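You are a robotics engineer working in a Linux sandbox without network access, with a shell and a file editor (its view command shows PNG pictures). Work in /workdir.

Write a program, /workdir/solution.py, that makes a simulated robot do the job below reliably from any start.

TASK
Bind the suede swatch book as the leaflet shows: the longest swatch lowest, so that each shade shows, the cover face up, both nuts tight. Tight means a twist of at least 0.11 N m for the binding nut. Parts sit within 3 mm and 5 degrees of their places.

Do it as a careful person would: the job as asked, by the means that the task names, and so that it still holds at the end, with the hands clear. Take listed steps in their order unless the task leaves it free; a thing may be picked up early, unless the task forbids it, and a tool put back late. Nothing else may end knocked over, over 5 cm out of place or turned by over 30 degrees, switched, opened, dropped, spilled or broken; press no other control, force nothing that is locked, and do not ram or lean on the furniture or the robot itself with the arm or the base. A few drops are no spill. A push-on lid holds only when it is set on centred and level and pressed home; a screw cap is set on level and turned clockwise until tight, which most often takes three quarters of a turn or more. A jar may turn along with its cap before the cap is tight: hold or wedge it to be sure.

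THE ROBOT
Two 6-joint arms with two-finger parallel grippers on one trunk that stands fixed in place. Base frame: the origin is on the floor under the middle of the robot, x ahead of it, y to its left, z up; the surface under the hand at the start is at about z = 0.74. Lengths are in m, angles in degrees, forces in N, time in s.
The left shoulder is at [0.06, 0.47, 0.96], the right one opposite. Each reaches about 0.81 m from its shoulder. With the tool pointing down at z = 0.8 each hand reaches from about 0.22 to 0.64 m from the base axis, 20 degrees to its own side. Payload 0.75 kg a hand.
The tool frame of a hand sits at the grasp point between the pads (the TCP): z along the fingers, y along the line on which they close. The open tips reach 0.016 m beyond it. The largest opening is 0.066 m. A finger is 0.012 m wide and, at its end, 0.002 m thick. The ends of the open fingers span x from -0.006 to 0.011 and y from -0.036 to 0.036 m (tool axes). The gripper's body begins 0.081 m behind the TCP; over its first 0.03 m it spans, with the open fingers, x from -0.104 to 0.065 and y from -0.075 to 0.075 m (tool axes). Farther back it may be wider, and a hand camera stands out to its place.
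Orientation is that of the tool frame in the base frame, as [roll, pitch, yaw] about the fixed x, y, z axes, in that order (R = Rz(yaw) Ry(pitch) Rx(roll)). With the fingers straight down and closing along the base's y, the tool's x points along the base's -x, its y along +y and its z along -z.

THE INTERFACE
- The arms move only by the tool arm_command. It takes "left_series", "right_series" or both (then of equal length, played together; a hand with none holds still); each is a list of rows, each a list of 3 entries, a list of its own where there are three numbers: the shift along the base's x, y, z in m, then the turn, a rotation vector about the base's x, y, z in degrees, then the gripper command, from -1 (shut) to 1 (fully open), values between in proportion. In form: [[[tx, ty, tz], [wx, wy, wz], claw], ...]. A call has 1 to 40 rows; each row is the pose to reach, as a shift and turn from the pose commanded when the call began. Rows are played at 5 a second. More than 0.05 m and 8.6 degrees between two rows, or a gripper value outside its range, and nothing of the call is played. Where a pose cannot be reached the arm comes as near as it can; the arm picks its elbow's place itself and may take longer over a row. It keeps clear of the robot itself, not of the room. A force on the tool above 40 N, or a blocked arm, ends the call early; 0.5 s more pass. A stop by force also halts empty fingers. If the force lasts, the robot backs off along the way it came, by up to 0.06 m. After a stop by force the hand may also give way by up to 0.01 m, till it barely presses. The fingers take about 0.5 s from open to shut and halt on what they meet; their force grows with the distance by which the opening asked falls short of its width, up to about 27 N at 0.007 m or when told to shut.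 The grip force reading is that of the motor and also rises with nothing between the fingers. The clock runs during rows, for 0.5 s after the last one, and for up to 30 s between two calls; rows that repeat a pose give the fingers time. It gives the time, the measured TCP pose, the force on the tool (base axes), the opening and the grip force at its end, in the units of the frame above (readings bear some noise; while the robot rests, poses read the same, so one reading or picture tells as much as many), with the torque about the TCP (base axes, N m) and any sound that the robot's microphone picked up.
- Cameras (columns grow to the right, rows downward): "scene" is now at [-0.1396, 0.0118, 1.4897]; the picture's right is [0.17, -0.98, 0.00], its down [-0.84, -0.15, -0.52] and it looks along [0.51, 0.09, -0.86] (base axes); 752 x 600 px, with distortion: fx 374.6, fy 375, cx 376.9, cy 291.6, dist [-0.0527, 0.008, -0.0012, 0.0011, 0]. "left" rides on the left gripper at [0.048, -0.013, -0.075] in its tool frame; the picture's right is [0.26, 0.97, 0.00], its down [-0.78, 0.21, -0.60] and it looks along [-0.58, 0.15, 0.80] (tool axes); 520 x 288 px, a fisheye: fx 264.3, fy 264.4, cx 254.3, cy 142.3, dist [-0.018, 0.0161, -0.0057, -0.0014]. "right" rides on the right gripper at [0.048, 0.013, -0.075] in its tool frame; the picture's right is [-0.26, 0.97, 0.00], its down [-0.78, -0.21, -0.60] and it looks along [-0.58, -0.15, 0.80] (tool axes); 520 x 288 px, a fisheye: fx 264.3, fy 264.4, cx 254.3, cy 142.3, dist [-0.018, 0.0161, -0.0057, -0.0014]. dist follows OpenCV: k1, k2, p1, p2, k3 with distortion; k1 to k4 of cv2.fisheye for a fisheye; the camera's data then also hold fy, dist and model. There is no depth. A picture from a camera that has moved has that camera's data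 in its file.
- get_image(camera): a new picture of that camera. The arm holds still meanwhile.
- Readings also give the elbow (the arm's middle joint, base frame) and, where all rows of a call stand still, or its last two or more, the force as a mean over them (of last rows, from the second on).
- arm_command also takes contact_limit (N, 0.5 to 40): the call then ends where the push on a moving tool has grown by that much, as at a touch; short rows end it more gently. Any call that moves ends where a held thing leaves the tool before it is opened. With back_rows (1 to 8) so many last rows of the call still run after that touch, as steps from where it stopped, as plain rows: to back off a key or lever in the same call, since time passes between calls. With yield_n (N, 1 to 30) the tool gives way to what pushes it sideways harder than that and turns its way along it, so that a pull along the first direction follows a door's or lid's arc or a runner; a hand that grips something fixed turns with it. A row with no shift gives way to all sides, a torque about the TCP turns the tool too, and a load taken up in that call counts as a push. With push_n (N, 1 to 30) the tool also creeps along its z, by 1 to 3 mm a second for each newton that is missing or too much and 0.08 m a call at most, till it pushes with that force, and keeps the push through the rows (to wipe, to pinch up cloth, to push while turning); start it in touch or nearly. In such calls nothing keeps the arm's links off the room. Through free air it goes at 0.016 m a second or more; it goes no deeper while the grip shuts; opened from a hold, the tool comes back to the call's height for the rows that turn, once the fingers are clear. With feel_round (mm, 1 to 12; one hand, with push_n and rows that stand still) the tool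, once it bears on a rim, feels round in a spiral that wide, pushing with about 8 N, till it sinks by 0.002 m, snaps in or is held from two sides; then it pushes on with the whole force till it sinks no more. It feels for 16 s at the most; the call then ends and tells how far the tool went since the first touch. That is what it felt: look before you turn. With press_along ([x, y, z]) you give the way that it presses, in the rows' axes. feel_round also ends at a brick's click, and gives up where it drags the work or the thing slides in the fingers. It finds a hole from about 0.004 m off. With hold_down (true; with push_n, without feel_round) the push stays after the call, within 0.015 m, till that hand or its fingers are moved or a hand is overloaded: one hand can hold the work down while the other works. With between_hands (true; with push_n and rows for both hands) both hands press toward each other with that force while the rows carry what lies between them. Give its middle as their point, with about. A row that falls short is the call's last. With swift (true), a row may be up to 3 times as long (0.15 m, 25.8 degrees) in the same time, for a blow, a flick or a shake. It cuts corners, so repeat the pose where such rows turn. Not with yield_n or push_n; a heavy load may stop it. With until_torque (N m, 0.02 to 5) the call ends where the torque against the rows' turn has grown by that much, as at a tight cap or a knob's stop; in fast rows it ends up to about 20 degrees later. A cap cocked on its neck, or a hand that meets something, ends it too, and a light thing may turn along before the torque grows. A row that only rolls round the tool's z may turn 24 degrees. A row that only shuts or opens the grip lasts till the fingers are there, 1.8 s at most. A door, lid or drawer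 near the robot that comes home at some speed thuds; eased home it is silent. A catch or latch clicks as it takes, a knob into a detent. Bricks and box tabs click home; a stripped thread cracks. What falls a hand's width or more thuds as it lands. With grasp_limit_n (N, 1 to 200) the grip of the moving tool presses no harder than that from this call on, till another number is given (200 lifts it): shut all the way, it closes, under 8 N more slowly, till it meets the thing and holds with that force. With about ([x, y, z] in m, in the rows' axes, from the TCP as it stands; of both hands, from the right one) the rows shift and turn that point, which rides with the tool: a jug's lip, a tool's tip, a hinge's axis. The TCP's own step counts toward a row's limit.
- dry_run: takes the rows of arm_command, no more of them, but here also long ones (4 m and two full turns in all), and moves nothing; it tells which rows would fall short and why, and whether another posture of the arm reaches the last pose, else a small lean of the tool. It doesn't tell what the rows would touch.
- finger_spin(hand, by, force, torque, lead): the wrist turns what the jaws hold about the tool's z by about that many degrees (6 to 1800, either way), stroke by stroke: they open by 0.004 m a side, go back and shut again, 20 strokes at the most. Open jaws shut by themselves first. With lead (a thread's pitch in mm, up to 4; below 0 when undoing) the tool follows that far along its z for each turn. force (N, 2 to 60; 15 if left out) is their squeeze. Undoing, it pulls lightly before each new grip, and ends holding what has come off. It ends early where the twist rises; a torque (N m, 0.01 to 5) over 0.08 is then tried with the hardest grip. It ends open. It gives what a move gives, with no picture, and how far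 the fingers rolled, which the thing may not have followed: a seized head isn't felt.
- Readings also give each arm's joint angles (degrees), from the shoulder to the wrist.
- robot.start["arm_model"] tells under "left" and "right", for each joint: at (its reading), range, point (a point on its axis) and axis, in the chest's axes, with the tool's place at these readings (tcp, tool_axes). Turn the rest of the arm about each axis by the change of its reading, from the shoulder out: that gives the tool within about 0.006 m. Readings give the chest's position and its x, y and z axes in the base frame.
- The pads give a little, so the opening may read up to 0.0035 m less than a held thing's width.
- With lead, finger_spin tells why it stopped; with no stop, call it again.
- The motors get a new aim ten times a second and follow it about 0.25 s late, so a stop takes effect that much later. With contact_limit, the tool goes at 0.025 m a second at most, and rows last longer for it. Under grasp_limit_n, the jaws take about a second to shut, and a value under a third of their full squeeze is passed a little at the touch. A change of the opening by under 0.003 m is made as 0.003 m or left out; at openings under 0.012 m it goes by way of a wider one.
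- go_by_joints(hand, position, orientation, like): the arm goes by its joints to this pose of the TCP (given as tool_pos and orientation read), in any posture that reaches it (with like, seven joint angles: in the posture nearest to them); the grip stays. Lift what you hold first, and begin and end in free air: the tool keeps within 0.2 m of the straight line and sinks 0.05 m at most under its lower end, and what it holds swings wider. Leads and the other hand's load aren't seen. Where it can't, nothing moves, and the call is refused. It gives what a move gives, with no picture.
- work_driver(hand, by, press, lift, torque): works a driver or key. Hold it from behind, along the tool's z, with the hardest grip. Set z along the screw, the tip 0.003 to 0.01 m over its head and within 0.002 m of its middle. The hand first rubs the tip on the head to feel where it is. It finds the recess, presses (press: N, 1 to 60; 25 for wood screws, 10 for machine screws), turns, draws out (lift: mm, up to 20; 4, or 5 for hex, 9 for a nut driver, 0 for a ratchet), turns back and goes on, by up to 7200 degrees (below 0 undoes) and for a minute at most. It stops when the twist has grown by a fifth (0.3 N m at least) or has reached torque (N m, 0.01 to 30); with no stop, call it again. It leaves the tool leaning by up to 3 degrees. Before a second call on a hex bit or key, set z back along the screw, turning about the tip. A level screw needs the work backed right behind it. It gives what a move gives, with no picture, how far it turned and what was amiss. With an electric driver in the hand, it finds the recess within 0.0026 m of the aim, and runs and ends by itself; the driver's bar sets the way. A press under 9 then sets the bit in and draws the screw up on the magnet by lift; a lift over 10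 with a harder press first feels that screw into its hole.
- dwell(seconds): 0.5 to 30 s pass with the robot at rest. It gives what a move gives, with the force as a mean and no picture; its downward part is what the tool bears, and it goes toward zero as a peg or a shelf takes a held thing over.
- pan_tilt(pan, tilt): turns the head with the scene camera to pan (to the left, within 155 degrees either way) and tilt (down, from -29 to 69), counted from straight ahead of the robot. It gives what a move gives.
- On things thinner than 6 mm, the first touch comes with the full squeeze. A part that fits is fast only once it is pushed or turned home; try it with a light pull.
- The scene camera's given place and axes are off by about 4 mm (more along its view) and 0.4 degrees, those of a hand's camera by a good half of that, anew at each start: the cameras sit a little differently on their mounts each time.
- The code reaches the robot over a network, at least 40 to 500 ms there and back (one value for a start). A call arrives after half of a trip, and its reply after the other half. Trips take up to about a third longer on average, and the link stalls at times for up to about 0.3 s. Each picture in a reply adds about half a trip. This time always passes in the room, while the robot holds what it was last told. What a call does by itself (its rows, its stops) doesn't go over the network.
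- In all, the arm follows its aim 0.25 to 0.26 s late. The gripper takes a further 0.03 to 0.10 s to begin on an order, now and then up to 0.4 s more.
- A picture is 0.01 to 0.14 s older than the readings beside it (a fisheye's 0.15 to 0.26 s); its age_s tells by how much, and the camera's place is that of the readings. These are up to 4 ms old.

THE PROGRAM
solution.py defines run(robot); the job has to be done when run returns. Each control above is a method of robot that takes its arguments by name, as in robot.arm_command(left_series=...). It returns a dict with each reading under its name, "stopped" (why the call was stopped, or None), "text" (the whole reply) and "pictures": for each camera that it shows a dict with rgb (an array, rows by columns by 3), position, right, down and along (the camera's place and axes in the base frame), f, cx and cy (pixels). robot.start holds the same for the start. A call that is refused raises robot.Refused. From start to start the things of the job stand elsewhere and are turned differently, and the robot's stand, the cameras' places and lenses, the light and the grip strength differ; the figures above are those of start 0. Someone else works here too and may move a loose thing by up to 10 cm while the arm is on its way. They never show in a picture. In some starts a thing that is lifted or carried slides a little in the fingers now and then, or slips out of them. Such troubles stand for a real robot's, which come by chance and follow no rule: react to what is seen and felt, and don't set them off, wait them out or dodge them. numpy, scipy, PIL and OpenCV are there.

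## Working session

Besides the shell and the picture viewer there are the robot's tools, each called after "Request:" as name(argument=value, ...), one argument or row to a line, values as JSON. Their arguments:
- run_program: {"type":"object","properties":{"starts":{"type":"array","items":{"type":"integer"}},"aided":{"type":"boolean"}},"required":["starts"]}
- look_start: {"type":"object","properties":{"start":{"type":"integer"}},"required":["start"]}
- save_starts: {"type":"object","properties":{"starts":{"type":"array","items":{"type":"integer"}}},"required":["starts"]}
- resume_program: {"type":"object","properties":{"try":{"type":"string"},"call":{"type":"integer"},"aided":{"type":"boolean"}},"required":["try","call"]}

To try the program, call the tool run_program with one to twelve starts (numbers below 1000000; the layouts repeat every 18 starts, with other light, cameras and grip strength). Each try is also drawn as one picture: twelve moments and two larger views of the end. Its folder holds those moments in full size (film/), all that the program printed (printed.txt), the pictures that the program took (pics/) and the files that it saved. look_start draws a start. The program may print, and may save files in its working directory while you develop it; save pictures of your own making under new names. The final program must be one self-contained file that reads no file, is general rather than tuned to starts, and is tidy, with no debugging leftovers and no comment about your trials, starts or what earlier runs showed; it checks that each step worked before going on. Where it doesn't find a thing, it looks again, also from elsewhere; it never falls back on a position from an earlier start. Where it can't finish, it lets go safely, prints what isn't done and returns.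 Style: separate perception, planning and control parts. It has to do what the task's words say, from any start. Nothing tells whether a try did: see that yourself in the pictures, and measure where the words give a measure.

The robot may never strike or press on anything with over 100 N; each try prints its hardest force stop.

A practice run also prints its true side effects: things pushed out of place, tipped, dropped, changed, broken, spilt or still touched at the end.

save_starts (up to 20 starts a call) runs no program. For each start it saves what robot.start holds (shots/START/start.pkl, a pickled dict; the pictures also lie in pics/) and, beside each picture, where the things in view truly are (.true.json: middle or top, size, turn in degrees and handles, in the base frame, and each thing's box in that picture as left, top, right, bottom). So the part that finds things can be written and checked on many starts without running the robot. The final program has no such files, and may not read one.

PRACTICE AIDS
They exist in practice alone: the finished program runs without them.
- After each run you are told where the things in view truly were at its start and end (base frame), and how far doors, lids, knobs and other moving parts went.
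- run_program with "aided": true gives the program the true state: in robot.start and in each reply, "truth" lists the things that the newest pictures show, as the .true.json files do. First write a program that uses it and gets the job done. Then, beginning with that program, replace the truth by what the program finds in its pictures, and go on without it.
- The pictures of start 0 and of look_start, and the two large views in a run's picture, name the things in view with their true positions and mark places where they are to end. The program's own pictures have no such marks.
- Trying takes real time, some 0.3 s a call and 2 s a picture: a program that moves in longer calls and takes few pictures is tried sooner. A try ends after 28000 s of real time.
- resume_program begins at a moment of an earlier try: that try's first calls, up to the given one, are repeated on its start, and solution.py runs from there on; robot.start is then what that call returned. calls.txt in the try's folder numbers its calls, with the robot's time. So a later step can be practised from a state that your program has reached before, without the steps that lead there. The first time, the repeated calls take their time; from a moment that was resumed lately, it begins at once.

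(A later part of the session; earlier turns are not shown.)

```bash
cd /workdir; cat src/m_hands.py src/n_flats.py src/o_nuts.py
```

```text
# ======================================================================================
# Control: getting about, looking round, and what is done with any part
# ======================================================================================

EDGE_GRIP, FIRM_GRIP, HARDEST_GRIP = 14, 25, 200         # N
HEAD_VIEWS = (10, 52), (-10, 50), (30, 50)               # pan and tilt


def needed(found, what):
    if found is None:
        raise Setback(what)
    return found


def raised(tool, height=CARRY_Z):
    return shift(z=max(0.0, height - apply(tool, TIP)[2])) @ tool


class Hands:
    """Both arms at the bench. One works at a time, while the other waits out of the way."""

    def __init__(self, robot):
        self.robot, self.bench = robot, Bench()
        lattice = Lattice()
        self.arms = [Arm(robot, side, lattice) for side in ('left', 'right')]
        self.head_error = np.eye(4)
        self.working = self.holding = None
        for arm, partner in (self.arms, self.arms[::-1]):
            arm.partner = partner
        for arm in self.arms:
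            arm.jump(arm.kin.solve(self._rest_pose(arm)))

    # ---- getting about

    @staticmethod
    def _rest_pose(arm):
        return hand_pose(*(arm.kin.shoulder + [0.18, 0, 0.075]), np.pi)

    def rise(self, arm):
        """Straight up to where the hand can travel; what it holds is eased off its support."""
        goal = raised(arm.tool)
        if arm.held and goal[2, 3] > arm.tool[2, 3] + 0.018:
            arm.line(shift(z=0.012) @ arm.tool, 0.003)
        if goal[2, 3] > arm.tool[2, 3] + 0.006:
            arm.line(goal, 0.008)
        if not arm.aim_known:
            arm.jump(arm.joints)

    def _park_working(self):
        if self.working:
            self.travel(self.working, self._rest_pose(self.working))
            self.working = None

    def park(self):
        """Takes both arms out of the way, the one that holds the book last."""
        self._park_working()
        if self.holding:
            self.working, self.holding, self.bench.holder = self.holding, None, []
            self.working.relax()
            self._park_working()

    def travel(self, arm, tool):
        if self.working is not arm:
            self._park_working()
            self.working = arm
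        self.rise(arm)
        arm.sweep(needed(best_way(self.bench, arm, raised(tool)), 'there is no way for the %s arm' % arm.side))

    def lower(self, arm, target, point, heights):
        """Lets a frame that rides on the tool down onto the target by stages; gives what it still lacks."""
        for height in heights:
            arm.glide(shift(z=height) @ target, point)
        return gap(shift(z=heights[-1]) @ target, arm.tool @ point)

    # ---- looking round

    def calibrate(self, arm):
        """Looks at the mat's grid in several postures, and at the fingers, to learn the arm's errors."""
        side = np.sign(arm.kin.shoulder[1])
        middle, views, mounted = 0.075 + 0.095 * side, [], False
        for across in (0.0, 0.06 * side, 0.12 * side):
            for x, z, yaw, lean in ((0.36, 0.865, 180, 0), (0.4, 0.845, -90, 25), (0.4, 0.845, 90, -10), (0.36, 0.845, 180, -15)):
                self.travel(arm, hand_pose(x, middle + across, z, np.radians(yaw * side), np.radians(lean)))
                views.append(arm.look())
                mounted = mounted or (len(views) >= 3 and arm.measure_mount(views[-3:]))
                if mounted and len(arm.calibration.fixes) >= 4:
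                    return
        raise Setback('the %s arm could not be calibrated' % arm.side)

    def surveys(self):
        """Wide pictures of the bench, one after another: by the head, then by each hand from above."""
        self.park()
        for pan, tilt in HEAD_VIEWS:
            self.robot.pan_tilt(pan=pan, tilt=tilt)
            view = View(self.robot.get_image(camera='scene')['pictures']['scene'])
            view.pose = self.head_error @ view.pose
            yield Survey(view, self.bench.leaflet)
        for arm in self.arms:
            for across in (0.25, 0.45):
                y = arm.kin.shoulder[1] - across * np.sign(arm.kin.shoulder[1])
                self.travel(arm, hand_pose(0.36, y, 0.97, np.pi))
                yield Survey(arm.look(), self.bench.leaflet)

    def close_views(self, place):
        """Two pictures of a place by an open hand, from unlike sides."""
        arm, tools = needed(best_viewpoints(self.bench, self.arms, place), 'no hand gets near enough for a look')
        arm.jaws(Arm.OPENING)
        views = []
        for tool in tools:
            self.travel(arm, tool)
            views.append(arm.look())
        return views

    def sight_book(self, views, reach):
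        bench = self.bench
        book = find_book(views, bench.top, bench.book, reach, bench.bare_posts)
        bench.book = needed(book, 'the book is not where it was')

    # ---- what a hand holds

    def check_held(self, arm, guess=None):
        """Sees how the thing lies in the fingers by now."""
        part, frame = arm.held
        view, guess = arm.look(), arm.tool @ frame if guess is None else guess
        if not arm.grips(part):
            raise Setback('the %s is not in the hand' % part.name)
        guess = shift(*-apply(inverse(arm.tool), guess[:3, 3])[1] * arm.tool[:3, 1]) @ guess
        frame = find_nut(view, guess, 0.003) if part is NUT else find_held(view, part, guess)
        arm.held = part, inverse(arm.tool) @ needed(frame, 'the %s is askew in the hand' % part.name)
        return arm.held[1]

    def grasp(self, arm, part, frame, force):
        """Shuts the fingers on a thing that lies between them, and makes sure of it."""
        arm.held = part, inverse(arm.tool) @ frame
        arm.jaws(0, force)
        try:
            self.check_held(arm, frame)
        except Setback:
            self.let_go(arm, part)
            raise

    def let_go(self, arm, part):
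        arm.relax()
        arm.jaws(part.width + SPARE)
        arm.held = None

    def loosen(self):
        """Opens the working hand, unless it carries something."""
        arm = self.working
        if arm and not (arm.held and arm.grips(arm.held[0])):
            if arm.held and arm.held[0] in self.bench.unbound:
                self.bench.note(arm.held[0], levelled(arm.tool @ arm.held[1], arm.held[0].rest))
            arm.held = None
            arm.relax()
            arm.jaws(max(arm.width, NUT.width + SPARE))

    def lay_down(self, arm, goal):
        """Sets the thing in the hand down in the given frame."""
        part, frame = arm.held
        self.travel(arm, goal @ inverse(frame))
        arm.line(shift(z=0.018) @ goal @ inverse(frame), 0.006)
        try:
            frame = self.check_held(arm)
        except Setback:
            if not arm.grips(part):
                raise
        lowest = apply(goal @ inverse(frame), finger_points(arm.width))[:, 2].min()
        self.lower(arm, shift(z=max(0.0, MAT_Z - lowest)) @ goal, frame, (0.008, 0.003, 0))
        self.let_go(arm, part)
        self.bench.note(part, goal)
        self.rise(arm)


# ======================================================================================
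# Control: flat parts
# ======================================================================================

THREADS_END = 0.008          # so far below the posts' tips, a part may catch where their threads end
PAST_THREADS = 0.0125


class FlatWork:
    def __init__(self, hands):
        self.hands, self.bench = hands, hands.bench

    def take(self, arm, part, frame, grasp):
        tip = shift(*apply(grasp, TIP))
        arm.jaws(part.width + SPARE)
        self.hands.travel(arm, frame @ grasp)
        frame = needed(find_flat(arm.look(), part, frame, 0.018), 'the %s is not where it was' % part.name)
        for _ in range(3):
            arm.line(shift(z=0.018) @ frame @ grasp, 0.006)
            frame = needed(find_flat(arm.look(), part, frame, 0), 'the %s has moved' % part.name)
            miss = self.hands.lower(arm, frame @ tip, inverse(grasp) @ tip, (0.009, 0.004, 0))
            if np.linalg.norm(miss[:2]) < 0.003 and -0.0015 < miss[2] < 0.002:
                break
        else:
            raise Setback('the fingers do not get down beside the %s' % part.name)
        self.hands.grasp(arm, part, frame, EDGE_GRIP)
        self.bench.loose.pop(part, None)

    def _off_tips(self, arm):
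        """Where the lower rims of the held part's holes are, as seen from the posts' tips."""
        part, frame = arm.held
        holes = apply(inverse(self.bench.book) @ arm.tool @ frame, lattice_of(HOLE_X, [0], [-part.thick]))
        return holes - lattice_of(HOLE_X, [0], [POST_HEIGHT])

    def _on_posts(self, arm, least=0.001):
        """Whether the posts stand at least so far in both holes of the held part."""
        holes = self._off_tips(arm)
        return holes[:, 2].max() < -least and np.linalg.norm(holes[:, :2], axis=1).max() < 0.012

    def _work_down(self, arm, depth, least, along=0.0):
        """Takes the held part so far down the posts, wiggling it where it catches; says whether it got there."""
        def lacking():
            return self._off_tips(arm)[:, 2].mean() + depth
        part, frame = arm.held
        arm.glide(self.bench.book @ shift(along, 0, POST_HEIGHT + part.thick - depth), frame, 0.002, learn=False)
        for angle in (2, 3):
            if lacking() > 0.002 or not self._on_posts(arm, least):
                arm.wiggle(np.radians(angle))
        self.hands.check_held(arm)
        return lacking() < 0.0033 and self._on_posts(arm, least)

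    def _enter_posts(self, arm):
        """Lowers the part in the hand onto the posts; says whether they have gone into its holes."""
        part, frame = arm.held
        over_posts = self.bench.book @ shift(z=POST_HEIGHT + part.thick) @ inverse(frame)
        self.hands.travel(arm, side_viewpoint(self.bench, arm, over_posts))
        self.hands.sight_book([arm.look()], 0.012)
        tips = self.bench.book @ shift(z=POST_HEIGHT + part.thick)
        arm.line(shift(z=0.02) @ tips @ inverse(frame), 0.008)
        frame = self.hands.check_held(arm)
        for attempt in range(5):
            if attempt or tilt_of(arm.tool @ frame) > np.radians(2):
                arm.line(shift(z=0.02) @ tips @ inverse(frame), 0.005)
            self.hands.lower(arm, tips, frame, (0.011, 0.006, 0.003))
            if np.linalg.norm(self._off_tips(arm)[:, :2], axis=1).max() < 0.001 + 0.0001 * attempt:
                break
        return self._work_down(arm, 0.0055, 0.001)

    def _slide_down(self, arm):
        """Takes a part that is on the posts as far down as the fingers can follow; says whether it got there."""
        part, frame = arm.held
        overhang = -min(0.0, apply(inverse(frame), finger_points(arm.width))[:, 2].min() + part.thick)
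        depth = POST_HEIGHT - top_of(part) + part.thick - overhang - 0.0005
        if part is not PLATE:        # the fingers can pass beside the pile
            depth = max(depth, PAST_THREADS)
        stages = (PAST_THREADS, depth) if depth > PAST_THREADS + 0.004 else (depth,)
        return all(any(self._work_down(arm, stage, min(THREADS_END, stage - 0.002), along)
                       for along in (0, -0.0015, 0.0015)) for stage in stages)

    def put_on_posts(self, arm):
        """Puts the part in the hand into the book. One that was taken where it had caught on the posts stays on them."""
        bench, (part, _) = self.bench, arm.held
        for attempt in range(4):
            if ((attempt == 0 and self._on_posts(arm)) or self._enter_posts(arm)) and self._slide_down(arm):
                break
        else:
            raise Setback('the %s does not go onto the posts' % part.name)
        self.hands.let_go(arm, part)
        bench.loose[part] = bench.book @ shift(z=top_of(part))
        self.hands.rise(arm)
        view = arm.look()
        book = find_book([view], part, bench.book, 0.008)
        if book is None or not lies_in_book(view, part, book):
            raise Setback('the %s is not seen in the book' % part.name)
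        bench.add_to_book(part, book)


# ======================================================================================
# Control: nuts
# ======================================================================================

PITCH = 0.001
NUT_SEAT = top_of(PLATE) + 0.0007        # the height in the book at which a nut begins to clamp
ENOUGH_TWIST, AMPLE_TWIST = 0.17, 0.24   # N m; the 0.11 asked for, with margins for the errors of the reading
RUNNING_GRIP = pose(UPRIGHT, (0, 0, 0.0195))             # a nut in the tool's frame: on the wrist's axis,
WRENCHING_GRIP = pose(UPRIGHT, (0.0045, 0, 0.0178))      # or deep in the middle of the pads


class NutWork:
    def __init__(self, hands):
        self.hands, self.bench = hands, hands.bench

    def hold_book(self, hold):
        """Presses shut fingers on the swatches' tails, so that the book can't turn along with a nut."""
        arm, tool, tip = hold.holder, self.bench.book @ hold.pose, shift(*TIP)
        arm.jaws(0, FIRM_GRIP)
        self.hands.travel(arm, tool)
        arm.line(shift(z=0.02) @ tool, 0.006)
        arm.look()
        self.hands.lower(arm, tool @ tip, tip, (0.01, 0.004, 0))
        arm.bear_down(10)
        self.hands.working, self.hands.holding = None, arm
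        self.bench.holder = arm_blocks(arm, arm.tool)
        self._check_hold(hold, arm.reply)

    def _check_hold(self, hold, reply):
        hold.holder.read(reply)
        miss = apply(self.bench.book @ hold.pose, TIP) - apply(hold.holder.tool, TIP)
        if np.linalg.norm(miss[:2]) > 0.015 or not -0.004 < miss[2] < 0.008:
            raise Setback('the %s hand does not rest on the book' % hold.holder.side)

    def take(self, arm, nut, grasp):
        arm.jaws(NUT.width + SPARE)
        self.hands.travel(arm, nut_viewpoint(nut @ grasp))
        frame = needed(find_nut(arm.look(), nut, 0.018), 'the nut is not where it was')
        for _ in range(4):
            arm.line(shift(z=0.018) @ frame @ grasp, 0.006)
            frame = needed(find_nut(arm.look(), frame, 0), 'the nut has moved')
            miss = self.hands.lower(arm, frame, inverse(grasp), (0.009, 0.004, 0))
            along, across = np.abs(miss[:3] @ arm.tool[:3, :2])
            if along < 0.0015 and across < 0.003 and abs(miss[2]) < 0.002:
                break
        else:
            raise Setback('the fingers do not get down beside the nut')
        arm.relax()
        self.hands.grasp(arm, NUT, frame, FIRM_GRIP)
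        self.bench.nuts = [other for other in self.bench.nuts if other is not nut]

    def _enter_post(self, hold, post):
        """Lowers the nut in the hand onto a post; says whether that has gone into its bore."""
        arm = hold.turner
        tip = at_roll(arm, self.bench.post_tip(post), arm.held[1], hold.first)
        for attempt in range(5):
            arm.line(shift(z=0.02) @ tip @ inverse(arm.held[1]), 0.006)
            nut = self.hands.check_held(arm) if attempt == 0 else arm.held[1]
            if np.linalg.norm(self.hands.lower(arm, tip, nut, (0.011, 0.006, 0.002))[:2]) < 0.0008 + 0.0001 * attempt:
                break
        arm.glide(shift(z=-0.003) @ tip, nut, learn=False)
        return (arm.tool @ nut)[2, 3] < tip[2, 3] - 0.0013

    def start_on_post(self, hold, post):
        """Sets the nut in the hand on a post and gives it its first stroke."""
        arm, bench = hold.turner, self.bench
        for _ in range(5):
            over_post = at_roll(arm, bench.post_tip(post), arm.held[1], hold.first) @ inverse(arm.held[1])
            self.hands.travel(arm, side_viewpoint(bench, arm, over_post))
            self.hands.sight_book([arm.look()], 0.016)
            if self._enter_post(hold, post):
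                break
        else:
            raise Setback('the nut does not go onto the post')
        bench.capped[post], arm.held = POST_HEIGHT - 0.0025, None
        arm.bear_down(7)
        arm.roll(hold.last - arm.aim[5])
        self.hands.let_go(arm, NUT)

    def return_to_post(self, hold, post):
        """Brings the open hand over a nut that is on its post already."""
        arm = hold.turner
        arm.jaws(NUT.width + SPARE)
        tool = at_roll(arm, self.bench.post_tip(post), RUNNING_GRIP, hold.first) @ inverse(RUNNING_GRIP)
        self.hands.travel(arm, tool)
        self.hands.sight_book([arm.look()], 0.016)

    def _wind_back(self, hold, post, nut):
        """Lifts the open hand, rolls it back for a new stroke, and sees on the way how far the nut has got."""
        arm, views = hold.turner, []
        arm.line(shift(z=0.008) @ at_roll(arm, nut, RUNNING_GRIP, arm.joints[5]) @ inverse(RUNNING_GRIP), 0.003)
        for roll in (max(hold.last, hold.first - np.pi), hold.first):
            arm.roll(roll - arm.aim[5])
            views.append(arm.look())
        self.hands.sight_book(views, 0.008)
        self._check_hold(hold, arm.reply)
        nut = needed(find_nut_on_post(views, self.bench.post_tip(post)), 'the nut is not seen on its post')
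        self.bench.capped[post] = nut[2, 3] - MAT_Z
        return nut

    @staticmethod
    def _grip(arm, nut, point, force):
        goal = nut @ pose(about(2, yaw_of(arm.tool @ point)))
        arm.glide(shift(z=0.003) @ goal, point)
        for _ in range(5):
            arm.glide(goal, point, learn=False)
            if np.abs(gap(goal, arm.tool @ point)[:3]).max() < 0.001:
                break
        arm.relax()
        arm.jaws(0, force)
        if not arm.grips(NUT):
            raise Setback('the fingers have missed the nut')

    def _wrench(self, hold, nut, idle):
        """One stroke with the hardest grip, in short steps. Gives the greatest twist that two steps running had."""
        arm, twists, peak, strained = hold.turner, [0.0], 0.0, 0
        for _ in range(3):
            arm.roll(np.radians(-3))
            idle.append(arm.twist)
        self._grip(arm, nut, WRENCHING_GRIP, HARDEST_GRIP)
        while arm.aim[5] > hold.last and strained < 18:
            arm.roll(np.radians(-5 if strained or twists[-1] > 0.05 else -10), WRENCHING_GRIP)
            twists.append(arm.twist - np.median(idle))
            peak = max(peak, np.mean(twists[-2:]))
            strained += peak > 0.09
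            slipping = peak >= ENOUGH_TWIST and np.mean(twists[-2:]) < peak - 0.05
            if peak >= AMPLE_TWIST or slipping:
                break
        return peak

    def tighten(self, hold, post):
        """Runs the nut on a post down until it's seen on its seat and has taken ample twist, or enough twice."""
        arm, idle, twists = hold.turner, [], [0.0, 0.0]
        advance = PITCH * (hold.first - hold.last) / (2 * np.pi)
        nut = shift(*(self.bench.book @ shift(HOLE_X[post], 0, self.bench.capped[post]))[:3, 3])
        for _ in range(int(0.011 / advance)):
            nut = self._wind_back(hold, post, nut)
            left = self.bench.capped[post] - NUT_SEAT
            if left < 0.0015 and (twists[-1] >= AMPLE_TWIST or min(twists[-2:]) >= ENOUGH_TWIST):
                return
            if left > advance + 0.0005:
                self._grip(arm, nut, RUNNING_GRIP, FIRM_GRIP)
                arm.bear_down(7 if left > 0.004 else 3)
                arm.roll(hold.last - arm.aim[5])
            else:
                twists.append(self._wrench(hold, nut, idle))
            self.hands.let_go(arm, NUT)
        raise Setback('the nut does not get tight')
```

```bash
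cd /workdir; cat src/k_arm.py; cat dev/hook.py dev/none.py dev/st.py dev/t35.py
```

```text
# ======================================================================================
# Control: one arm
# ======================================================================================

class Setback(Exception):
    """A step didn't work out, but the job may go on after a fresh look."""


class Arm:
    """Moves one arm in the world frame, allowing for the sag and the friction of its joints."""

    OPENING = 0.066
    FINE = [1, 3, 4, 5]      # shoulder and wrist: the joints that make short moves well
    STIFFNESS = np.array([43, 265, 227, 10, 37, 10.4])       # N m for each radian that a joint trails its aim

    def __init__(self, robot, side, lattice):
        self.robot, self.side, self.lattice = robot, side, lattice
        start = robot.start
        self.kin = Kinematics(start['arm_model'][side], np.array(start['chest position']))
        self.read(start)
        self.calibration = Calibration(self.kin, inverse(self.kin.forward(self.joints)) @ self._picture().pose)
        self.extra_sag, self.extra_play = np.zeros(6), np.zeros(6)
        self.aim = self.joints + self._lag(self.joints, 0)
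        self.aim_known = False
        self.claw = 1.0
        self.held = None         # or a thing and its frame in the tool's
        self.last_view = None
        self.shunned = []        # postures in which something went wrong
        self.partner = None      # the other arm

    # ---- state

    def read(self, reply):
        self.reply = reply
        joints = self.kin.from_readings(reply[self.side + '_joint angles'])
        read = pose(Rotation.from_euler('xyz', reply[self.side + '_orientation'], degrees=True).as_matrix(),
                    reply[self.side + '_tool_pos'])
        self.joints = self._refined(joints, read, np.eye(4))
        self.width = reply[self.side + '_grip_width']
        self.force = np.array(reply[self.side + '_wrist_force'])
        self.torque = np.array(reply[self.side + '_wrist_torque'])

    def _refined(self, joints, read, mount):
        model = self.kin.forward(joints) @ mount
        weighted = self.kin.jacobian(joints, model[:3, 3]).T * np.repeat([50.0, 1.0], 3)
        normal = weighted @ self.kin.jacobian(joints, model[:3, 3]) + 0.5 * np.eye(6)
        return joints + np.linalg.solve(normal, weighted @ gap(read, model))

    @property
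    def tool(self):
        return self.calibration.tool(self.joints)

    def grips(self, part):
        return self.claw == -1 and abs(self.width - part.width) < 0.005

    def _lag(self, joints, heading):
        """How far the aim has to lie beyond joints that move the given ways (-1, 0 or 1)."""
        tool, _, points = self.kin.chain(joints)
        lever = -self.kin.jacobian(joints, (tool[:3, 3] + points[3]) / 2)[2]
        sag = np.array([0.02, 0.31, -0.46, 0, -0.04, 0]) - np.array([0, 3.17, 0, 5.25, 3.46, 0]) * lever
        play = np.array([0.33, 0.11, 0.36, 0.11, 0.03, 0.26]) + np.array([0, 1.25, 0, 1.34, 1.28, 0]) * np.abs(lever)
        return np.radians(sag + play * heading) + self.extra_sag + self.extra_play * heading

    # ---- commands

    def _lose_aims(self):
        """A move that is cut short leaves both arms aiming at about where they are."""
        for arm in (self, self.partner):
            arm.read(self.reply)
            arm.aim, arm.aim_known = arm.joints + arm._lag(arm.joints, 0), False

    def _play(self, aims, **options):
        """Plays joint aims as rows of the tool."""
        for first in range(0, len(aims), 40):
            origin = self.kin.forward(self.aim)
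            steps = [gap(self.kin.forward(aim), origin) for aim in aims[first:first + 40]]
            rows = [[step[:3].tolist(), np.degrees(step[3:]).tolist(), self.claw] for step in steps]
            try:
                self.read(self.robot.arm_command(**{self.side + '_series': rows}, **options))
            except self.robot.Refused as refusal:
                raise Setback('a move of the %s arm was refused: %s' % (self.side, refusal))
            self.aim = aims[first:first + 40][-1]
            trouble = self.reply['stopped'] or next((key for key in self.reply if 'out of reach' in key), None)
            if trouble:
                self._lose_aims()
                raise Setback('the %s arm did not finish its move: %s' % (self.side, trouble))

    def jump(self, joints):
        """Goes through free air by an absolute command, after which the aim is known exactly; if the robot will."""
        aim = joints + self._lag(joints, 0)
        tool = self.kin.forward(aim)
        orientation = Rotation.from_matrix(tool[:3, :3]).as_euler('xyz', degrees=True)
        try:
            self.read(self.robot.go_by_joints(hand=self.side, position=tool[:3, 3].tolist(),
                                              orientation=orientation.tolist(), like=self.kin.to_readings(aim)))
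        except self.robot.Refused:
            return
        self.aim, self.aim_known = aim, True
        if self.reply['stopped']:
            self._lose_aims()

    def follow(self, path, learn=False, **options):
        """Takes the joints through the readings in path, one a row."""
        before, aims, last = self.joints, [], self.joints
        for joints in path:
            heading = np.clip((joints - last) / np.radians(0.03), -1, 1)
            aims.append(joints + self._lag(joints, heading))
            last = joints
        self._play(aims + aims[-1:], **options)
        if learn:
            slid = (np.abs(heading) == 1) & ((self.joints - before) * heading > np.radians(0.1))
            surprise = slid * np.clip(path[-1] - self.joints, -0.006, 0.006)
            self.extra_sag += 0.15 * surprise
            self.extra_play += 0.15 * surprise * heading

    def _spaced(self, at, step, angle):
        """Joints at(s) for s up to 1, close enough for rows of the given length and turn."""
        tools = [self.kin.forward(at(s)) for s in np.linspace(0, 1, 13)]
        moves = np.array([gap(b, a) for a, b in zip(tools, tools[1:])])
        count = 12 * max(np.linalg.norm(moves[:, :3], axis=1).max() / step,
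                         np.linalg.norm(moves[:, 3:], axis=1).max() / np.radians(angle))
        count = int(np.ceil(max(count, 2)))
        return [at((i + 1) / count) for i in range(count)]

    def line(self, target, step=0.012, **options):
        """Moves the tool along a straight line."""
        start = self.tool
        way = gap(target, start)
        path = self._spaced(lambda s: self.calibration.joints(nudged(start, way * s)), step, 3)
        if np.abs(np.diff([self.joints] + path, axis=0)).max() > 0.5 or self.kin.margin(path[-1]) < -0.1:
            raise Setback('the %s arm cannot go straight there' % self.side)
        self.follow(path, **options)

    def sweep(self, way, step=0.03):
        """Moves briskly along a way that is given by evenly spaced joints."""
        marks = np.linspace(0, 1, len(way))
        self.follow(self._spaced(lambda s: np.array([np.interp(s, marks, joint) for joint in way.T]), step, 6))

    def glide(self, target, point, step=0.0015, learn=True):
        """Brings point, a frame that rides on the tool, to the target's place and yaw; its tilt is left free."""
        joints, calibration = self.joints.copy(), self.calibration
        start = self.tool @ point
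        way = gap(target, start)
        count = max(3, int(np.ceil(np.linalg.norm(way[:3]) / step)))
        path = []
        for row in range(1, count + 1):
            goal = nudged(start, way * row / count)
            for _ in range(2):
                slopes = calibration.jacobian(joints, point)[np.ix_([0, 1, 2, 5], self.FINE)]
                joints[self.FINE] += np.linalg.solve(slopes, gap(goal, calibration.tool(joints) @ point)[[0, 1, 2, 5]])
            path.append(joints.copy())
        self.follow(path, learn)

    def jaws(self, width, force=None):
        self.claw = float(np.clip(2 * width / self.OPENING - 1, -1, 1))
        options = {} if force is None else {'grasp_limit_n': force}
        self._play([self.aim] * 2, **options)

    def relax(self):
        """Takes the load off the joints, so that the hand stays put when it lets go."""
        self._play([self.joints + self._lag(self.joints, 0)] * 2)

    def bear_down(self, force):
        """Presses the fingertips straight down on what they touch."""
        lever = -self.kin.jacobian(self.joints, apply(self.kin.forward(self.joints), TIP))[2]
        rest = self.joints + self._lag(self.joints, 0)
        self._play([rest + share * force * lever / self.STIFFNESS for share in (0.3, 0.6, 1, 1)])

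    def roll(self, angle, point=None):
        """Turns the last joint; below zero, that is clockwise for a hand that points down.

        If point, a frame that rides on the tool, is given, the shoulder and the wrist keep it in its place.
        """
        count = int(np.ceil(abs(angle) / np.radians(18 if point is None else 6)))
        aims, steadying = [self.aim], self.FINE[:3]
        for _ in range(count):
            aim = aims[-1] + [0, 0, 0, 0, 0, angle / count]
            if point is not None:
                before, after = ((self.kin.forward(joints) @ point)[:3, 3] for joints in (aims[-1], aim))
                aim[steadying] += np.linalg.solve(self.kin.jacobian(aim, after)[:3, steadying], before - after)
            aims.append(aim)
        self._play(aims[1:] + aims[-1:])

    def wiggle(self, angle):
        """Rolls the hand to and fro."""
        self._play([self.aim + [0, 0, 0, 0, 0, way * angle] for way in (1, 1, -1, -1, 1, 1, -1, -1, 0, 0)])

    @property
    def twist(self):
        """The clockwise torque of the last joint, with its own friction."""
        return self.torque[2]

    # ---- sight

    def _picture(self):
        return View(self.robot.get_image(camera=self.side)['pictures'][self.side])

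    def look(self):
        """A picture from the hand, placed in the world frame; a fix on the grid improves the calibration."""
        view = self._picture()
        self.joints = self._refined(self.joints, view.pose, self.calibration.read_mount)
        view.pose = self.calibration.camera(self.joints)
        hide_fingers(view, self.tool, self.width)
        if self.held:
            hide_load(view, self.held[0], self.tool @ self.held[1])
        found = grid_fix(view, loose=len(self.calibration.fixes) < 3)
        camera = found and self.lattice.place(*found, view.pose, self.calibration)
        if camera is not None:
            self.calibration.add(self.joints, camera, found[1])
            view.pose, view.fixed = self.calibration.camera(self.joints), True
        self.last_view = view
        return view

    def measure_mount(self, views):
        """Finds where the camera sits on the hand from the outline of the open fingers."""
        calibration, outline = self.calibration, fingers_outline(self.width)
        views = [copy.copy(view) for view in views]
        for view in views:
            view.pose, view.hidden = calibration.read_mount, 0 * view.hidden
        guess = likeliest(views[-1:], lambda eye: outline, np.eye(4), steps_within(0.009, 0.006, 0.0105, pitch=0.0015), 3)
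        fit = Fit(views, lambda eye: outline, guess, [0.005] * 3 + [0.002] * 3)
        if min(fit.support(0), fit.support(2)) < 0.5:
            return False
        calibration.mean[6:9] = gap(inverse(fit.frame) @ calibration.read_mount, calibration.read_mount)[:3]
        calibration.spread[6:9] = 0.0004
        return True

import pickle,time as _time,traceback
LOG=[]; NV=[0]
np.set_printoptions(precision=1,suppress=True,linewidth=220,floatmode='fixed')
def show(F): return np.array([*(F[:3,3]*1000),*np.degrees(turn_of(F[:3,:3]@about(2,-yaw_of(F))))[:2],np.degrees(yaw_of(F))])
def sg(g): return np.array([*(g[:3]*1000),*np.degrees(g[3:])])
TRACE=[]
def tr(*a): TRACE.append(' '.join(str(x) for x in a))
_look=Arm.look
def look(self,*a,**k):
    v=_look(self,*a,**k); v.n=NV[0]; NV[0]+=1
    LOG.append(('view',self.side,{x:y for x,y in v.__dict__.items() if x!='smooth'},self.tool,self.width,self.reply['time']))
    if not v.fixed: tr('  view',v.n,'not fixed')
    return v
Arm.look=look
def save(): pickle.dump(LOG,open('log.pkl','wb')); open('trace.txt','w').write('\n'.join(TRACE)+'\n')
LASTFIT=[None]
_sup=supported
def supported(fit,*d): LASTFIT[0]=fit; return _sup(fit,*d)
def _wrapfind(name):
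    f=globals()[name]
    def g(view,*a):
        r=f(view,*a); guess=[x for x in a if isinstance(x,np.ndarray)][0]; fit=LASTFIT[0]
        view=view[-1] if isinstance(view,list) else view; view=getattr(view,'view',view); LOG.append(('find',name,view.n,[getattr(x,'name',x) for x in a],r))
        tr('  %s v%d %s'%(name,view.n,getattr(a[0],'name','')),'NONE' if r is None else show(inverse(guess)@r),' '.join('%.2f'%fit.support(k) for k in range(6)))
        return r
    globals()[name]=g
for _n in ('find_flat','find_held','find_book','find_nut','find_nut_on_post','find_astray'): _wrapfind(_n)
_lib=lies_in_book
def lies_in_book(view,part,book):
    r=_lib(view,part,book); f=LASTFIT[0]; tr('  lies_in_book',r,show(inverse(book@shift(z=top_of(part)))@f.frame),'%.2f'%f.support(0,1)); return r
_wig=Arm.wiggle
def wiggle(self,a): _wig(self,a); tr('    wiggle F',self.force)
Arm.wiggle=wiggle
_glide=Arm.glide
def glide(self,target,point,*a,**k):
    _glide(self,target,point,*a,**k); tr('    glide z%.1f'%((target[2,3]-MAT_Z)*1000),show(inverse(target)@self.tool@point),'F',self.force)
Arm.glide=glide
def _wrapm(cls,name):
    f=getattr(cls,name)
    def g(self,*a,**k):
        arm=[x for x in a if isinstance(x,Arm)]
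        tr(name,*[getattr(x,'name',None) or x.side for x in a if isinstance(x,(Arm,Flat))],*(['t=%.0f'%arm[0].reply['time'],'stretch %.3f'%arm[0].kin.stretch(arm[0].joints)] if arm else []))
        try: r=f(self,*a,**k)
        except Exception as e: tr(' !',name,repr(e)); raise
        if r is not None: tr(' ->',name,r)
        return r
    setattr(cls,name,g)
for _c,_ns in ((Hands,('lay_down','calibrate')),(FlatWork,('take','_enter_posts','put_on_posts','_work_down')),(NutWork,('hold_book','take','_enter_post','start_on_post','_wrench','tighten'))):
    for _n in _ns: _wrapm(_c,_n)
def tru(reply): return [int(t['yaw']) for t in reply.get('truth') or [] if ('nut' in t['name'] and t['centre'][2]>.76) or 'plate'==t['name'][-5:]] or ''
_roll=Arm.roll
def roll(self,angle,point=None):
    _roll(self,angle,point); tr('    roll %.0f to %.0f Tz %.2f Fz %.0f w %.1f'%(np.degrees(angle),np.degrees(self.joints[5]),self.twist,self.force[2],self.width*1000),'g%.0f'%self.reply[self.side+'_finger_force'],tru(self.reply),*[v for k,v in self.reply.items() if 'sound' in k])
Arm.roll=roll
_wb=NutWork._wind_back
def _wind_back(self,hold,post,nut):
    r=_wb(self,hold,post,nut); tr('  left %.1f'%((self.bench.capped[post]-NUT_SEAT)*1000),'off post',(r[:2,3]-self.bench.post_tip(post)[:2,3])*1000,'holder',(apply(hold.holder.tool,TIP)-apply(self.bench.book@hold.pose,TIP))*1000); return r
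NutWork._wind_back=_wind_back
def dump(job,path):
    r=job.hands.robot; job.hands.robot=None; keep=[a.reply for a in job.arms]
    st={'arms':[{k:(v.__dict__ if k in('calibration','lattice') else v) for k,v in a.__dict__.items() if k not in('robot','kin','reply','held','last_view','partner')} for a in job.arms]}
    job.hands.robot=r
    for a,d in zip(job.arms,st['arms']): d['held']=a.held and ((PILE+[NUT]).index(a.held[0]),a.held[1])
    for a in st['arms']: a['calibration']={k:v for k,v in a['calibration'].items() if k!='kinematics'}
    b=job.bench; st.update(kin=[a.kin.__dict__ for a in job.arms],book=b.book,leaflet=b.leaflet,top=PILE.index(b.top),loose={PILE.index(p):f for p,f in b.loose.items()},nuts=b.nuts,capped=b.capped,
        stands={PILE.index(p):[x.__dict__ for x in s] for p,s in b.stands.items()},head=job.hands.head_error,ready=job.ready,tight=job.tight,holding=job.hands.holding and job.hands.holding.side,working=job.hands.working and job.hands.working.side)
    pickle.dump(st,open(path,'wb'))
def restore(robot,st):
    def mk(cls,d): o=cls.__new__(cls); o.__dict__.update(d); return o
    lat=mk(Lattice,st['arms'][0]['lattice']); arms=[]
    for d,k in zip(st['arms'],st['kin']):
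        kin=mk(Kinematics,dict({'mirror':np.ones(6)},**k)); a=mk(Arm,dict({'shunned':[]},**d)); a.robot,a.kin,a.lattice,a.held=robot,kin,lat,None; a.calibration=mk(Calibration,dict(d['calibration'],kinematics=kin)); a.reply={'time':0}; a.held=d.get('held') and ((PILE+[NUT])[d['held'][0]],d['held'][1]); arms.append(a)
    arms[0].partner,arms[1].partner=arms[::-1]
    b=Bench(); b.capped=st.get('capped',{}); b.book,b.leaflet,b.top,b.nuts=st['book'],st['leaflet'],PILE[st['top']],st['nuts']; b.loose={PILE[i]:f for i,f in st['loose'].items()}; b.stands={PILE[i]:[mk(Block,x) for x in s] for i,s in st['stands'].items()}
    h=mk(Hands,dict(robot=robot,bench=b,holding={'left':arms[0],'right':arms[1],None:None}[st.get('holding')],arms=arms,head_error=st['head'],working={'left':arms[0],'right':arms[1],None:None}[st['working']]))
    return mk(Job,dict(hands=h,bench=b,arms=arms,ready=st.get('ready',True),tight=st.get('tight',set()),flats=FlatWork(h),nuts=NutWork(h)))

JOB=[None]
def things(reply,names=None): return '; '.join('%s %d %d %d y%d t%d'%(t['name'].split()[0] if 'nut' not in t['name'] else 'nut',*[1000*c for c in t['centre']],t['yaw'],t.get('tilt',0)) for t in reply.get('truth') or [] if 'rack' not in t['name'] and 'rest' not in t['name'] and 'leaflet' not in t['name'])
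_persist=Job._persist
def persist(self,step,*a):
    JOB[0]=self; name=step.__name__+''.join(str(getattr(x,'name',x)).split()[0] for x in a); t=max(x.reply['time'] for x in self.arms)
    tr('=====',name,'t=%.1f'%t)
    if self.bench.book is not None and self.ready: dump(self,'st%s.pkl'%name)
    return _persist(self,step,*a)
Job._persist=persist
_afresh=Job._start_afresh
def afresh(self,**k):
    t=max(x.reply['time'] for x in self.arms); print('  at t=%.1f'%t); tr('##### afresh t=%.1f'%t,things(max((x.reply for x in self.arms),key=lambda r:r['time']))); dump(self,'af%d.pkl'%t)
    return _afresh(self,**k)
Job._start_afresh=afresh
_stock=Job._take_stock
def stock(self,*a):
    r=_stock(self,*a); b=self.bench; tr('stock book',None if r is None else show(r)[[0,1,5]],*['%s %s'%(p.name.split()[0],show(f@shift(p.middle))[[0,1,2,5]]) for p,f in b.loose.items()],'nuts',*[n[:2,3]*1000 for n in b.nuts]); return r
Job._take_stock=stock
_imp=Sighting.improve
def improve(self,search,*a):
    m=self.merit; _imp(self,search,*a)
    if m<SURE: TRACE[-1]+=' %s %.2f'%(next((x.name.split()[0] for x in a if isinstance(x,Flat)),'nuts'),self.merit)
Sighting.improve=improve
_sinit=Survey.__init__
def sinit(self,view,*a):
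    if not hasattr(view,'n'): view.n=NV[0]; NV[0]+=1; LOG.append(('view','scene',{x:y for x,y in view.__dict__.items() if x!='smooth'},None,0,0))
    tr('  survey v%d'%view.n); _sinit(self,view,*a)
Survey.__init__=sinit
_Sinit=Setback.__init__
def Sinit(self,*a): _Sinit(self,*a); tr('  SETBACK',*a)
Setback.__init__=Sinit
_run=run
def run(robot):
    try: _run(robot)
    except Exception: print(traceback.format_exc()[-700:])
    finally: save()

from lib import *
src=open('/workdir/dev/hook.py').read()
exec(src[src.index('def restore'):src.index('JOB=[None]')])
def load(path):
    job=restore(None,pickle.load(open('/workdir/runs/'+path,'rb')))
    return job,job.bench,job.arms
from t28 import *
for n in range(18):
    b,arms=setup(n); t0=time.time(); m=better_place_for_board(b,arms); t1=time.time()-t0
    if m: b.book=m[2]@shift(z=-.005)
    print('%2d'%n,report(b,arms)[:-22],show(b.book)[[0,1,5]].round().astype(int),'moved' if m else '','%.1fs'%t1)
    b.loose={}; b.top=PLATE; out=''
    for post in (0,1):
        t0=time.time(); h=best_hold(b,arms,post)
        if h.cost==np.inf: out+=' NOHOLD'; continue
        out+=' | %s c%.1f %d..%d lean%d'%(h.turner.side[0],h.cost,np.degrees(h.first),np.degrees(h.last),np.degrees(tilt_of(h.pose)))
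        held=b.with_holder(h.blocks); c,nut=min(((best_nut_grasp(held,h.turner,n_)[0],n_) for n_ in b.nuts),key=lambda o:o[0])
        out+=' nut(%d,%d) %.1f'%(*nut[:2,3]*1000,c)
        if c>6:
            c,a,g,goal=best_nut_staging(b,arms,h,nut)
            out+=' NOSTAGE' if a is None else ' >%s%.1f l%d (%d,%d)'%(a.side[0],c,np.degrees(np.arcsin(g[2,0])),*goal[:2,3]*1000)
        b.nuts=[x for x in b.nuts if x is not nut]; out+=' %.1fs'%(time.time()-t0)
    print('     ',out)
```

```bash
cd /workdir/dev; cat t28.py lib.py; nproc; time python t35.py
```

```text
from lib import *
import time
class FA:
    def __init__(s,S,side):
        s.side=side; s.kin=Kinematics(S['arm_model'][side],np.array(S['chest position'])); s.calibration=Calibration(s.kin,np.eye(4)); s.held=None; s.shunned=[]; s.width=.06
def setup(n):
    S=pickle.load(open(f'/workdir/shots/{n}/start.pkl','rb')); TT=json.load(open(f'/workdir/shots/{n}/pics/000_scene.true.json'))['things']; T={t['name']:t for t in TT}
    arms=[FA(S,s) for s in ('left','right')]; b=Bench(); b.book=shift(z=-.005)@tframe(T['back board'],BOARD)
    t=T.get('swatch book leaflet',{'centre':[.672,.102],'yaw':-88}); b.leaflet=flat_pose(*t['centre'][:2],.74,np.radians(t['yaw']+90))@shift(-.068)
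    b.loose={p:tframe(T[p.name],p) for p in PILE[1:]}; b.stands={p:stand_under(p,f) for p,f in b.loose.items()}
    b.nuts=[shift(*t['centre'][:2],.74) for t in TT if t['name']=='binding nut']
    return b,arms
def desc(g):
    tip=apply(g,TIP); return '%d/%s%d%s'%(round(tip[0]*1000),'h' if g[0,0]<0 else 't',round(np.degrees(np.arcsin(g[2,0]))),'c' if abs(g[2,1])>.01 else '')
def report(b,arms):
    out=[]; loose=dict(b.loose)
    for p in PILE[1:]:
        c,a,g,f=best_binding(b,arms,p,b.loose[p]); out.append('%s%.0f:%s'%(a.side[0].upper(),c,desc(g)) if a else '---'); del b.loose[p]; b.top=p
    b.loose=loose; b.top=BOARD
    return ' '.join('%-13s'%o for o in out)+' nuts %s'%np.array([min(upright_cost(a,apply(b.book,[x,0,.046])) for a in arms) for x in HOLE_X])
if __name__=='__main__':
  for n in range(18):
    b,arms=setup(n); t0=time.time(); print('%2d'%n,report(b,arms),'%.1fs'%(time.time()-t0)); t0=time.time()
    m=better_place_for_board(b,arms)
    if m: old=show(b.book)[[0,1,5]]; b.book=m[2]@shift(z=-.005); print(' >',report(b,arms),old.round(),show(b.book)[[0,1,5]].round(),m[0].side,'%.1fs'%(time.time()-t0))
import glob,pickle,sys,json
for f in sorted(glob.glob('/workdir/src/[a-y]_*.py')): exec(compile(open(f).read(),f,'exec'))
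np.set_printoptions(precision=2,suppress=True,linewidth=220,sign=' ',floatmode='fixed')
rp=lambda r,s: pose(Rotation.from_euler('xyz',r[s+'_orientation'],degrees=True).as_matrix(),r[s+'_tool_pos'])
def mkview(d):
    v=View.__new__(View); v.__dict__.update(d); v.smooth=cv2.GaussianBlur(v.rgb.astype(np.float32),(0,0),0.6); return v
def views(path):
    return [(mkview(e[2]),)+tuple(e[3:])+(e[1],) for e in pickle.load(open(path,'rb')) if e[0]=='view']
def sheet(ims,cols,path='/tmp/a.png',labels=None):
    ims=[np.ascontiguousarray(i[:,:,::-1]) for i in ims]
    for k,i in enumerate(ims): cv2.putText(i,str(labels[k] if labels is not None else k),(4,14),0,0.5,(0,255,255),1)
    ims+=[ims[0]*0]*(-len(ims)%cols)
    cv2.imwrite(path,np.vstack([np.hstack(ims[i:i+cols]) for i in range(0,len(ims),cols)]))
def ortho(v,frame,half,res=0.0001):
    "resample the picture on the xy plane of frame"
    xs=np.arange(-half[0],half[0],res); ys=np.arange(half[1],-half[1],-res)
    X,Y=np.meshgrid(xs,ys); px=v.pixels(apply(frame,np.stack([X,Y,0*X],-1).reshape(-1,3))).reshape(X.shape+(2,)).astype(np.float32)
    return cv2.remap(v.rgb,px,None,cv2.INTER_CUBIC)
def crop(v,u,vv,h=30,z=7):
    return cv2.resize(cv2.getRectSubPix(v.rgb,(2*h,2*h),(float(u),float(vv))),None,fx=z,fy=z,interpolation=cv2.INTER_CUBIC)
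def draw(v,outline,frame,z=2,im=None,col=(0,255,255),box=None):
    box=box or (0,0,v.rgb.shape[1],v.rgb.shape[0])
    if im is None: im=cv2.resize(v.rgb[box[1]:box[3],box[0]:box[2]],None,fx=z,fy=z,interpolation=cv2.INTER_CUBIC)
    for q in v.pixels(apply(frame,outline(apply(inverse(frame),v.pose[:3,3]))[:,:3])): cv2.circle(im,(int((q[0]-box[0]+.5)*z),int((q[1]-box[1]+.5)*z)),0 if z<3 else 1,col,-1)
    return im
def show(F): return np.array([*(F[:3,3]*1000),*np.degrees(turn_of(F[:3,:3]@about(2,-yaw_of(F))))[:2],np.degrees(yaw_of(F))])
def tframe(t,part):
    yaw=np.radians(t['yaw']); return flat_pose(*t['centre'][:2],part.rest+part.thick,yaw)@shift(-(part.head+part.tail)/2)
def plot(panels,w=1400,h=110,path='/tmp/a.png'):
    "panels: list of (label,[series...]); all series of a panel share a scale"
    out=[]
    for label,ss in panels:
        im=np.full((h,w,3),255,np.uint8); lo=min(np.nanmin(s) for s in ss); hi=max(np.nanmax(s) for s in ss)+1e-9
        for s,c in zip(ss,((0,0,0),(0,0,255),(255,0,0),(0,150,0))):
            p=np.stack([np.linspace(5,w-5,len(s)),h-5-(np.asarray(s)-lo)/(hi-lo)*(h-10)],1).astype(np.int32); cv2.polylines(im,[p],False,c,1,cv2.LINE_AA)
        cv2.putText(im,'%s [%.2f %.2f]'%(label,lo,hi),(4,12),0,0.45,(0,90,0),1); im[-1]=160; out.append(im)
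    cv2.imwrite(path,np.vstack(out))
2
 0 R2:4/h25      L0:-4/h20     L1:-4/t25     L0:20/t10     L0:-20/h20    R1:16/h25     L0:4/h20      R2:12/h25     L1:0/t30   [ 342  100 -105] moved 2.2s
       | l c1.3 145..-154 lean29 nut(348,222) 0.1 0.1s | l c5.6 149..-10 lean41 nut(576,32) inf >l5.2 l29 (445,130) 2.7s
 1 R2:4/h25      L1:0/t25      L2:-16/t30    L0:24/t20     L1:20/t30     R1:16/h25     L0:8/t20      R1:16/h25     L2:0/t30   [ 390   76 -105] moved 1.6s
       | l c1.0 152..-147 lean29 nut(327,46) 0.0 0.1s | l c7.0 147..7 lean41 nut(301,-67) inf >r1.2 l14 (310,25) 1.6s
 2 L3:-20/t25    L0:-4/h20     L1:-4/t20     L1:-20/h20    L0:16/h20     R4:28/h30     L0:4/h20      L1:4/t30      L1:0/t20   [ 365  161 -102]  1.6s
       | l c0.7 150..-149 lean29 nut(438,128) 0.0 0.1s | l c5.4 145..-14 lean41 nut(613,-146) inf >r6.5 l29 (430,85) 2.0s
 3 R3:4/h30      L1:-4/h10     L2:-8/t20     L0:20/t10     L1:-16/h10    R7:16/h30     L0:4/t10      R2:16/h30     L2:0/t20   [382 103 -90]  1.5s
       | l c0.6 146..-153 lean29 nut(290,120) 0.0 0.1s | l c6.0 150..10 lean44 nut(396,402) 0.4 0.3s
 4 R3:4/h25      L0:-4/h20     L2:-8/t10     L0:-16/h20    L2:16/h10     R1:20/h25     L0:4/h20      L2:0/t25      L2:0/t20   [ 342  124 -105] moved 1.8s
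       | l c1.2 153..-146 lean29 nut(414,121) 0.0 0.1s | l c7.5 148..18 lean44 nut(407,165) 0.0 0.2s
 5 R2:4/h30      L0:0/t20      L1:-4/t20     L0:24/t20     L0:20/t20     R2:20/h25     L0:8/t20      R2:16/h25     L1:0/t30   [ 390  100 -105] moved 2.2s
       | l c0.9 150..-149 lean29 nut(345,205) 0.1 0.1s | l c6.2 145..-14 lean41 nut(478,29) inf >l2.1 l14 (460,130) 2.3s
 6 R1:-4/h10     L1:-4/h25     R1:28/t10     L2:-8/h20     L0:16/h20     R1:8/h10      L0:4/h25      R0:8/t10      L3:0/h30   [306 -56  75] moved 2.1s
       | r c0.6 146..-153 lean29 nut(652,275) inf >l6.0 l29 (370,-49) 1.3s | r c6.1 -24..-154 lean41 nut(479,177) inf >l2.9 l14 (370,-49) 1.5s
 7 R1:4/h25      L0:-4/h20     R3:24/h20     L1:-12/h10    L1:-20/h20    R1:16/h25     L0:4/h20      R1:16/h25     L1:0/t10   [318 100 -90] moved 2.6s
       | l c0.6 153..-146 lean29 nut(309,186) 0.2 0.1s | l c9.7 146..6 lean41 nut(580,150) inf >l2.0 l14 (475,175) 2.4s
 8 R1:4/h30      L0:-4/h20     R2:24/h30     L0:-16/h20    L0:16/h10     R2:20/h30     L0:4/h10      R1:16/h30     L2:0/t10   [306 100 -75] moved 2.3s
       | l c0.6 150..-149 lean29 nut(479,229) 0.0 0.1s | l c8.1 152..22 lean41 nut(575,146) inf >l2.0 l14 (520,235) 2.4s
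 9 R3:4/h30      L0:-4/h20     L1:-4/t30     L0:20/t10     L0:16/h20     R2:20/h25     L0:4/h20      R4:16/h25     L1:0/t30   [ 354  124 -105] moved 2.3s
       | l c1.1 152..-147 lean29 nut(285,111) 0.0 0.1s | l c5.7 146..-13 lean41 nut(565,98) inf >l2.9 l14 (475,175) 2.8s
10 L2:-16/t30    L0:-4/h20     L1:-4/t20     L0:24/t20     L0:16/h20     R3:20/h30     L0:4/h20      L1:0/t25      L0:0/t20   [ 378  136 -105] moved 1.8s
       | l c0.9 148..-151 lean29 nut(302,156) 0.1 0.1s | l c5.9 153..-16 lean41 nut(653,-171) inf >r6.8 l29 (295,100) 1.8s
11 L2:-8/t30     L0:-4/h20     L1:-4/t20     L0:20/h20     L0:16/h20     R3:20/h25     L0:4/h20      L2:0/t30      L0:0/t20   [ 342  136 -105] moved 2.3s
       | l c1.1 152..-147 lean29 nut(372,17) 133.1 >l1.1 l0 (385,85) 1.9s | l c5.9 147..-12 lean41 nut(513,85) inf >l1.5 l14 (445,130) 2.2s
12 R1:4/h30      L1:-4/h20     R2:24/h30     L0:-16/h20    L1:-20/h25    R1:16/h30     L0:4/h10      R1:16/h30     L1:0/t10   [306 100 -75] moved 3.0s
       | l c0.6 150..-149 lean29 nut(416,4) 117.0 >l1.4 l14 (385,85) 2.3s | l c8.1 152..22 lean41 nut(615,-169) inf >r5.3 l14 (385,40) 2.7s
13 L1:-8/t25     L0:-4/h20     L0:-4/t20     L0:24/t20     L0:16/h20     ---           L0:4/h20      L0:0/t25      L5:0/t20c  [ 438  208 -105] moved 1.4s
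       | l c1.5 146..-153 lean29 nut(372,202) 0.0 0.0s | l c5.6 152..-17 lean44 nut(512,222) 0.0 0.1s
14 R1:0/h30      L0:-4/h20     R2:24/h30     L0:-16/h20    L1:16/h10     R2:20/h30     L0:4/h10      R1:16/h30     L3:0/t10   [306 100 -75] moved 2.0s
       | l c0.6 150..-149 lean29 nut(443,230) 0.0 0.1s | l c8.0 152..22 lean44 nut(470,49) inf >l1.3 l14 (415,100) 2.2s
15 R4:36/h25     L0:-4/h20     L1:-4/t25     L0:20/h20     L0:16/h20     R3:24/h30     L0:4/h20      R4:16/h30     L4:0/t10c  [ 366  148 -105] moved 2.7s
       | l c0.9 148..-151 lean29 nut(619,421) 0.9 0.1s | l c6.5 153..-16 lean41 nut(612,-188) inf >r6.0 l29 (415,85) 2.4s
16 L1:8/t30      L0:0/t20      L1:-4/t10     L0:20/h20     L0:20/t25     ---           L0:4/h20      L0:0/t20      L0:0/h20   [ 378  244 -120] moved 1.5s
       | l c1.6 151..-147 lean29 nut(303,275) 0.6 0.0s | l c5.9 148..-21 lean41 nut(439,124) 18.3 >l0.4 l0 (430,175) 2.1s
17 R3:4/h30      L0:0/t25      L1:-4/t30     L0:24/t20     L1:20/t30     R2:20/h25     L0:8/t20      R2:16/h25     L4:0/t20c  [ 390  100 -105] moved 2.4s
       | l c0.9 150..-149 lean29 nut(296,63) 0.0 0.1s | l c7.2 145..15 lean44 nut(332,189) 0.1 0.3s
real	1m28.771s
user	1m27.817s
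sys	0m1.097s
```

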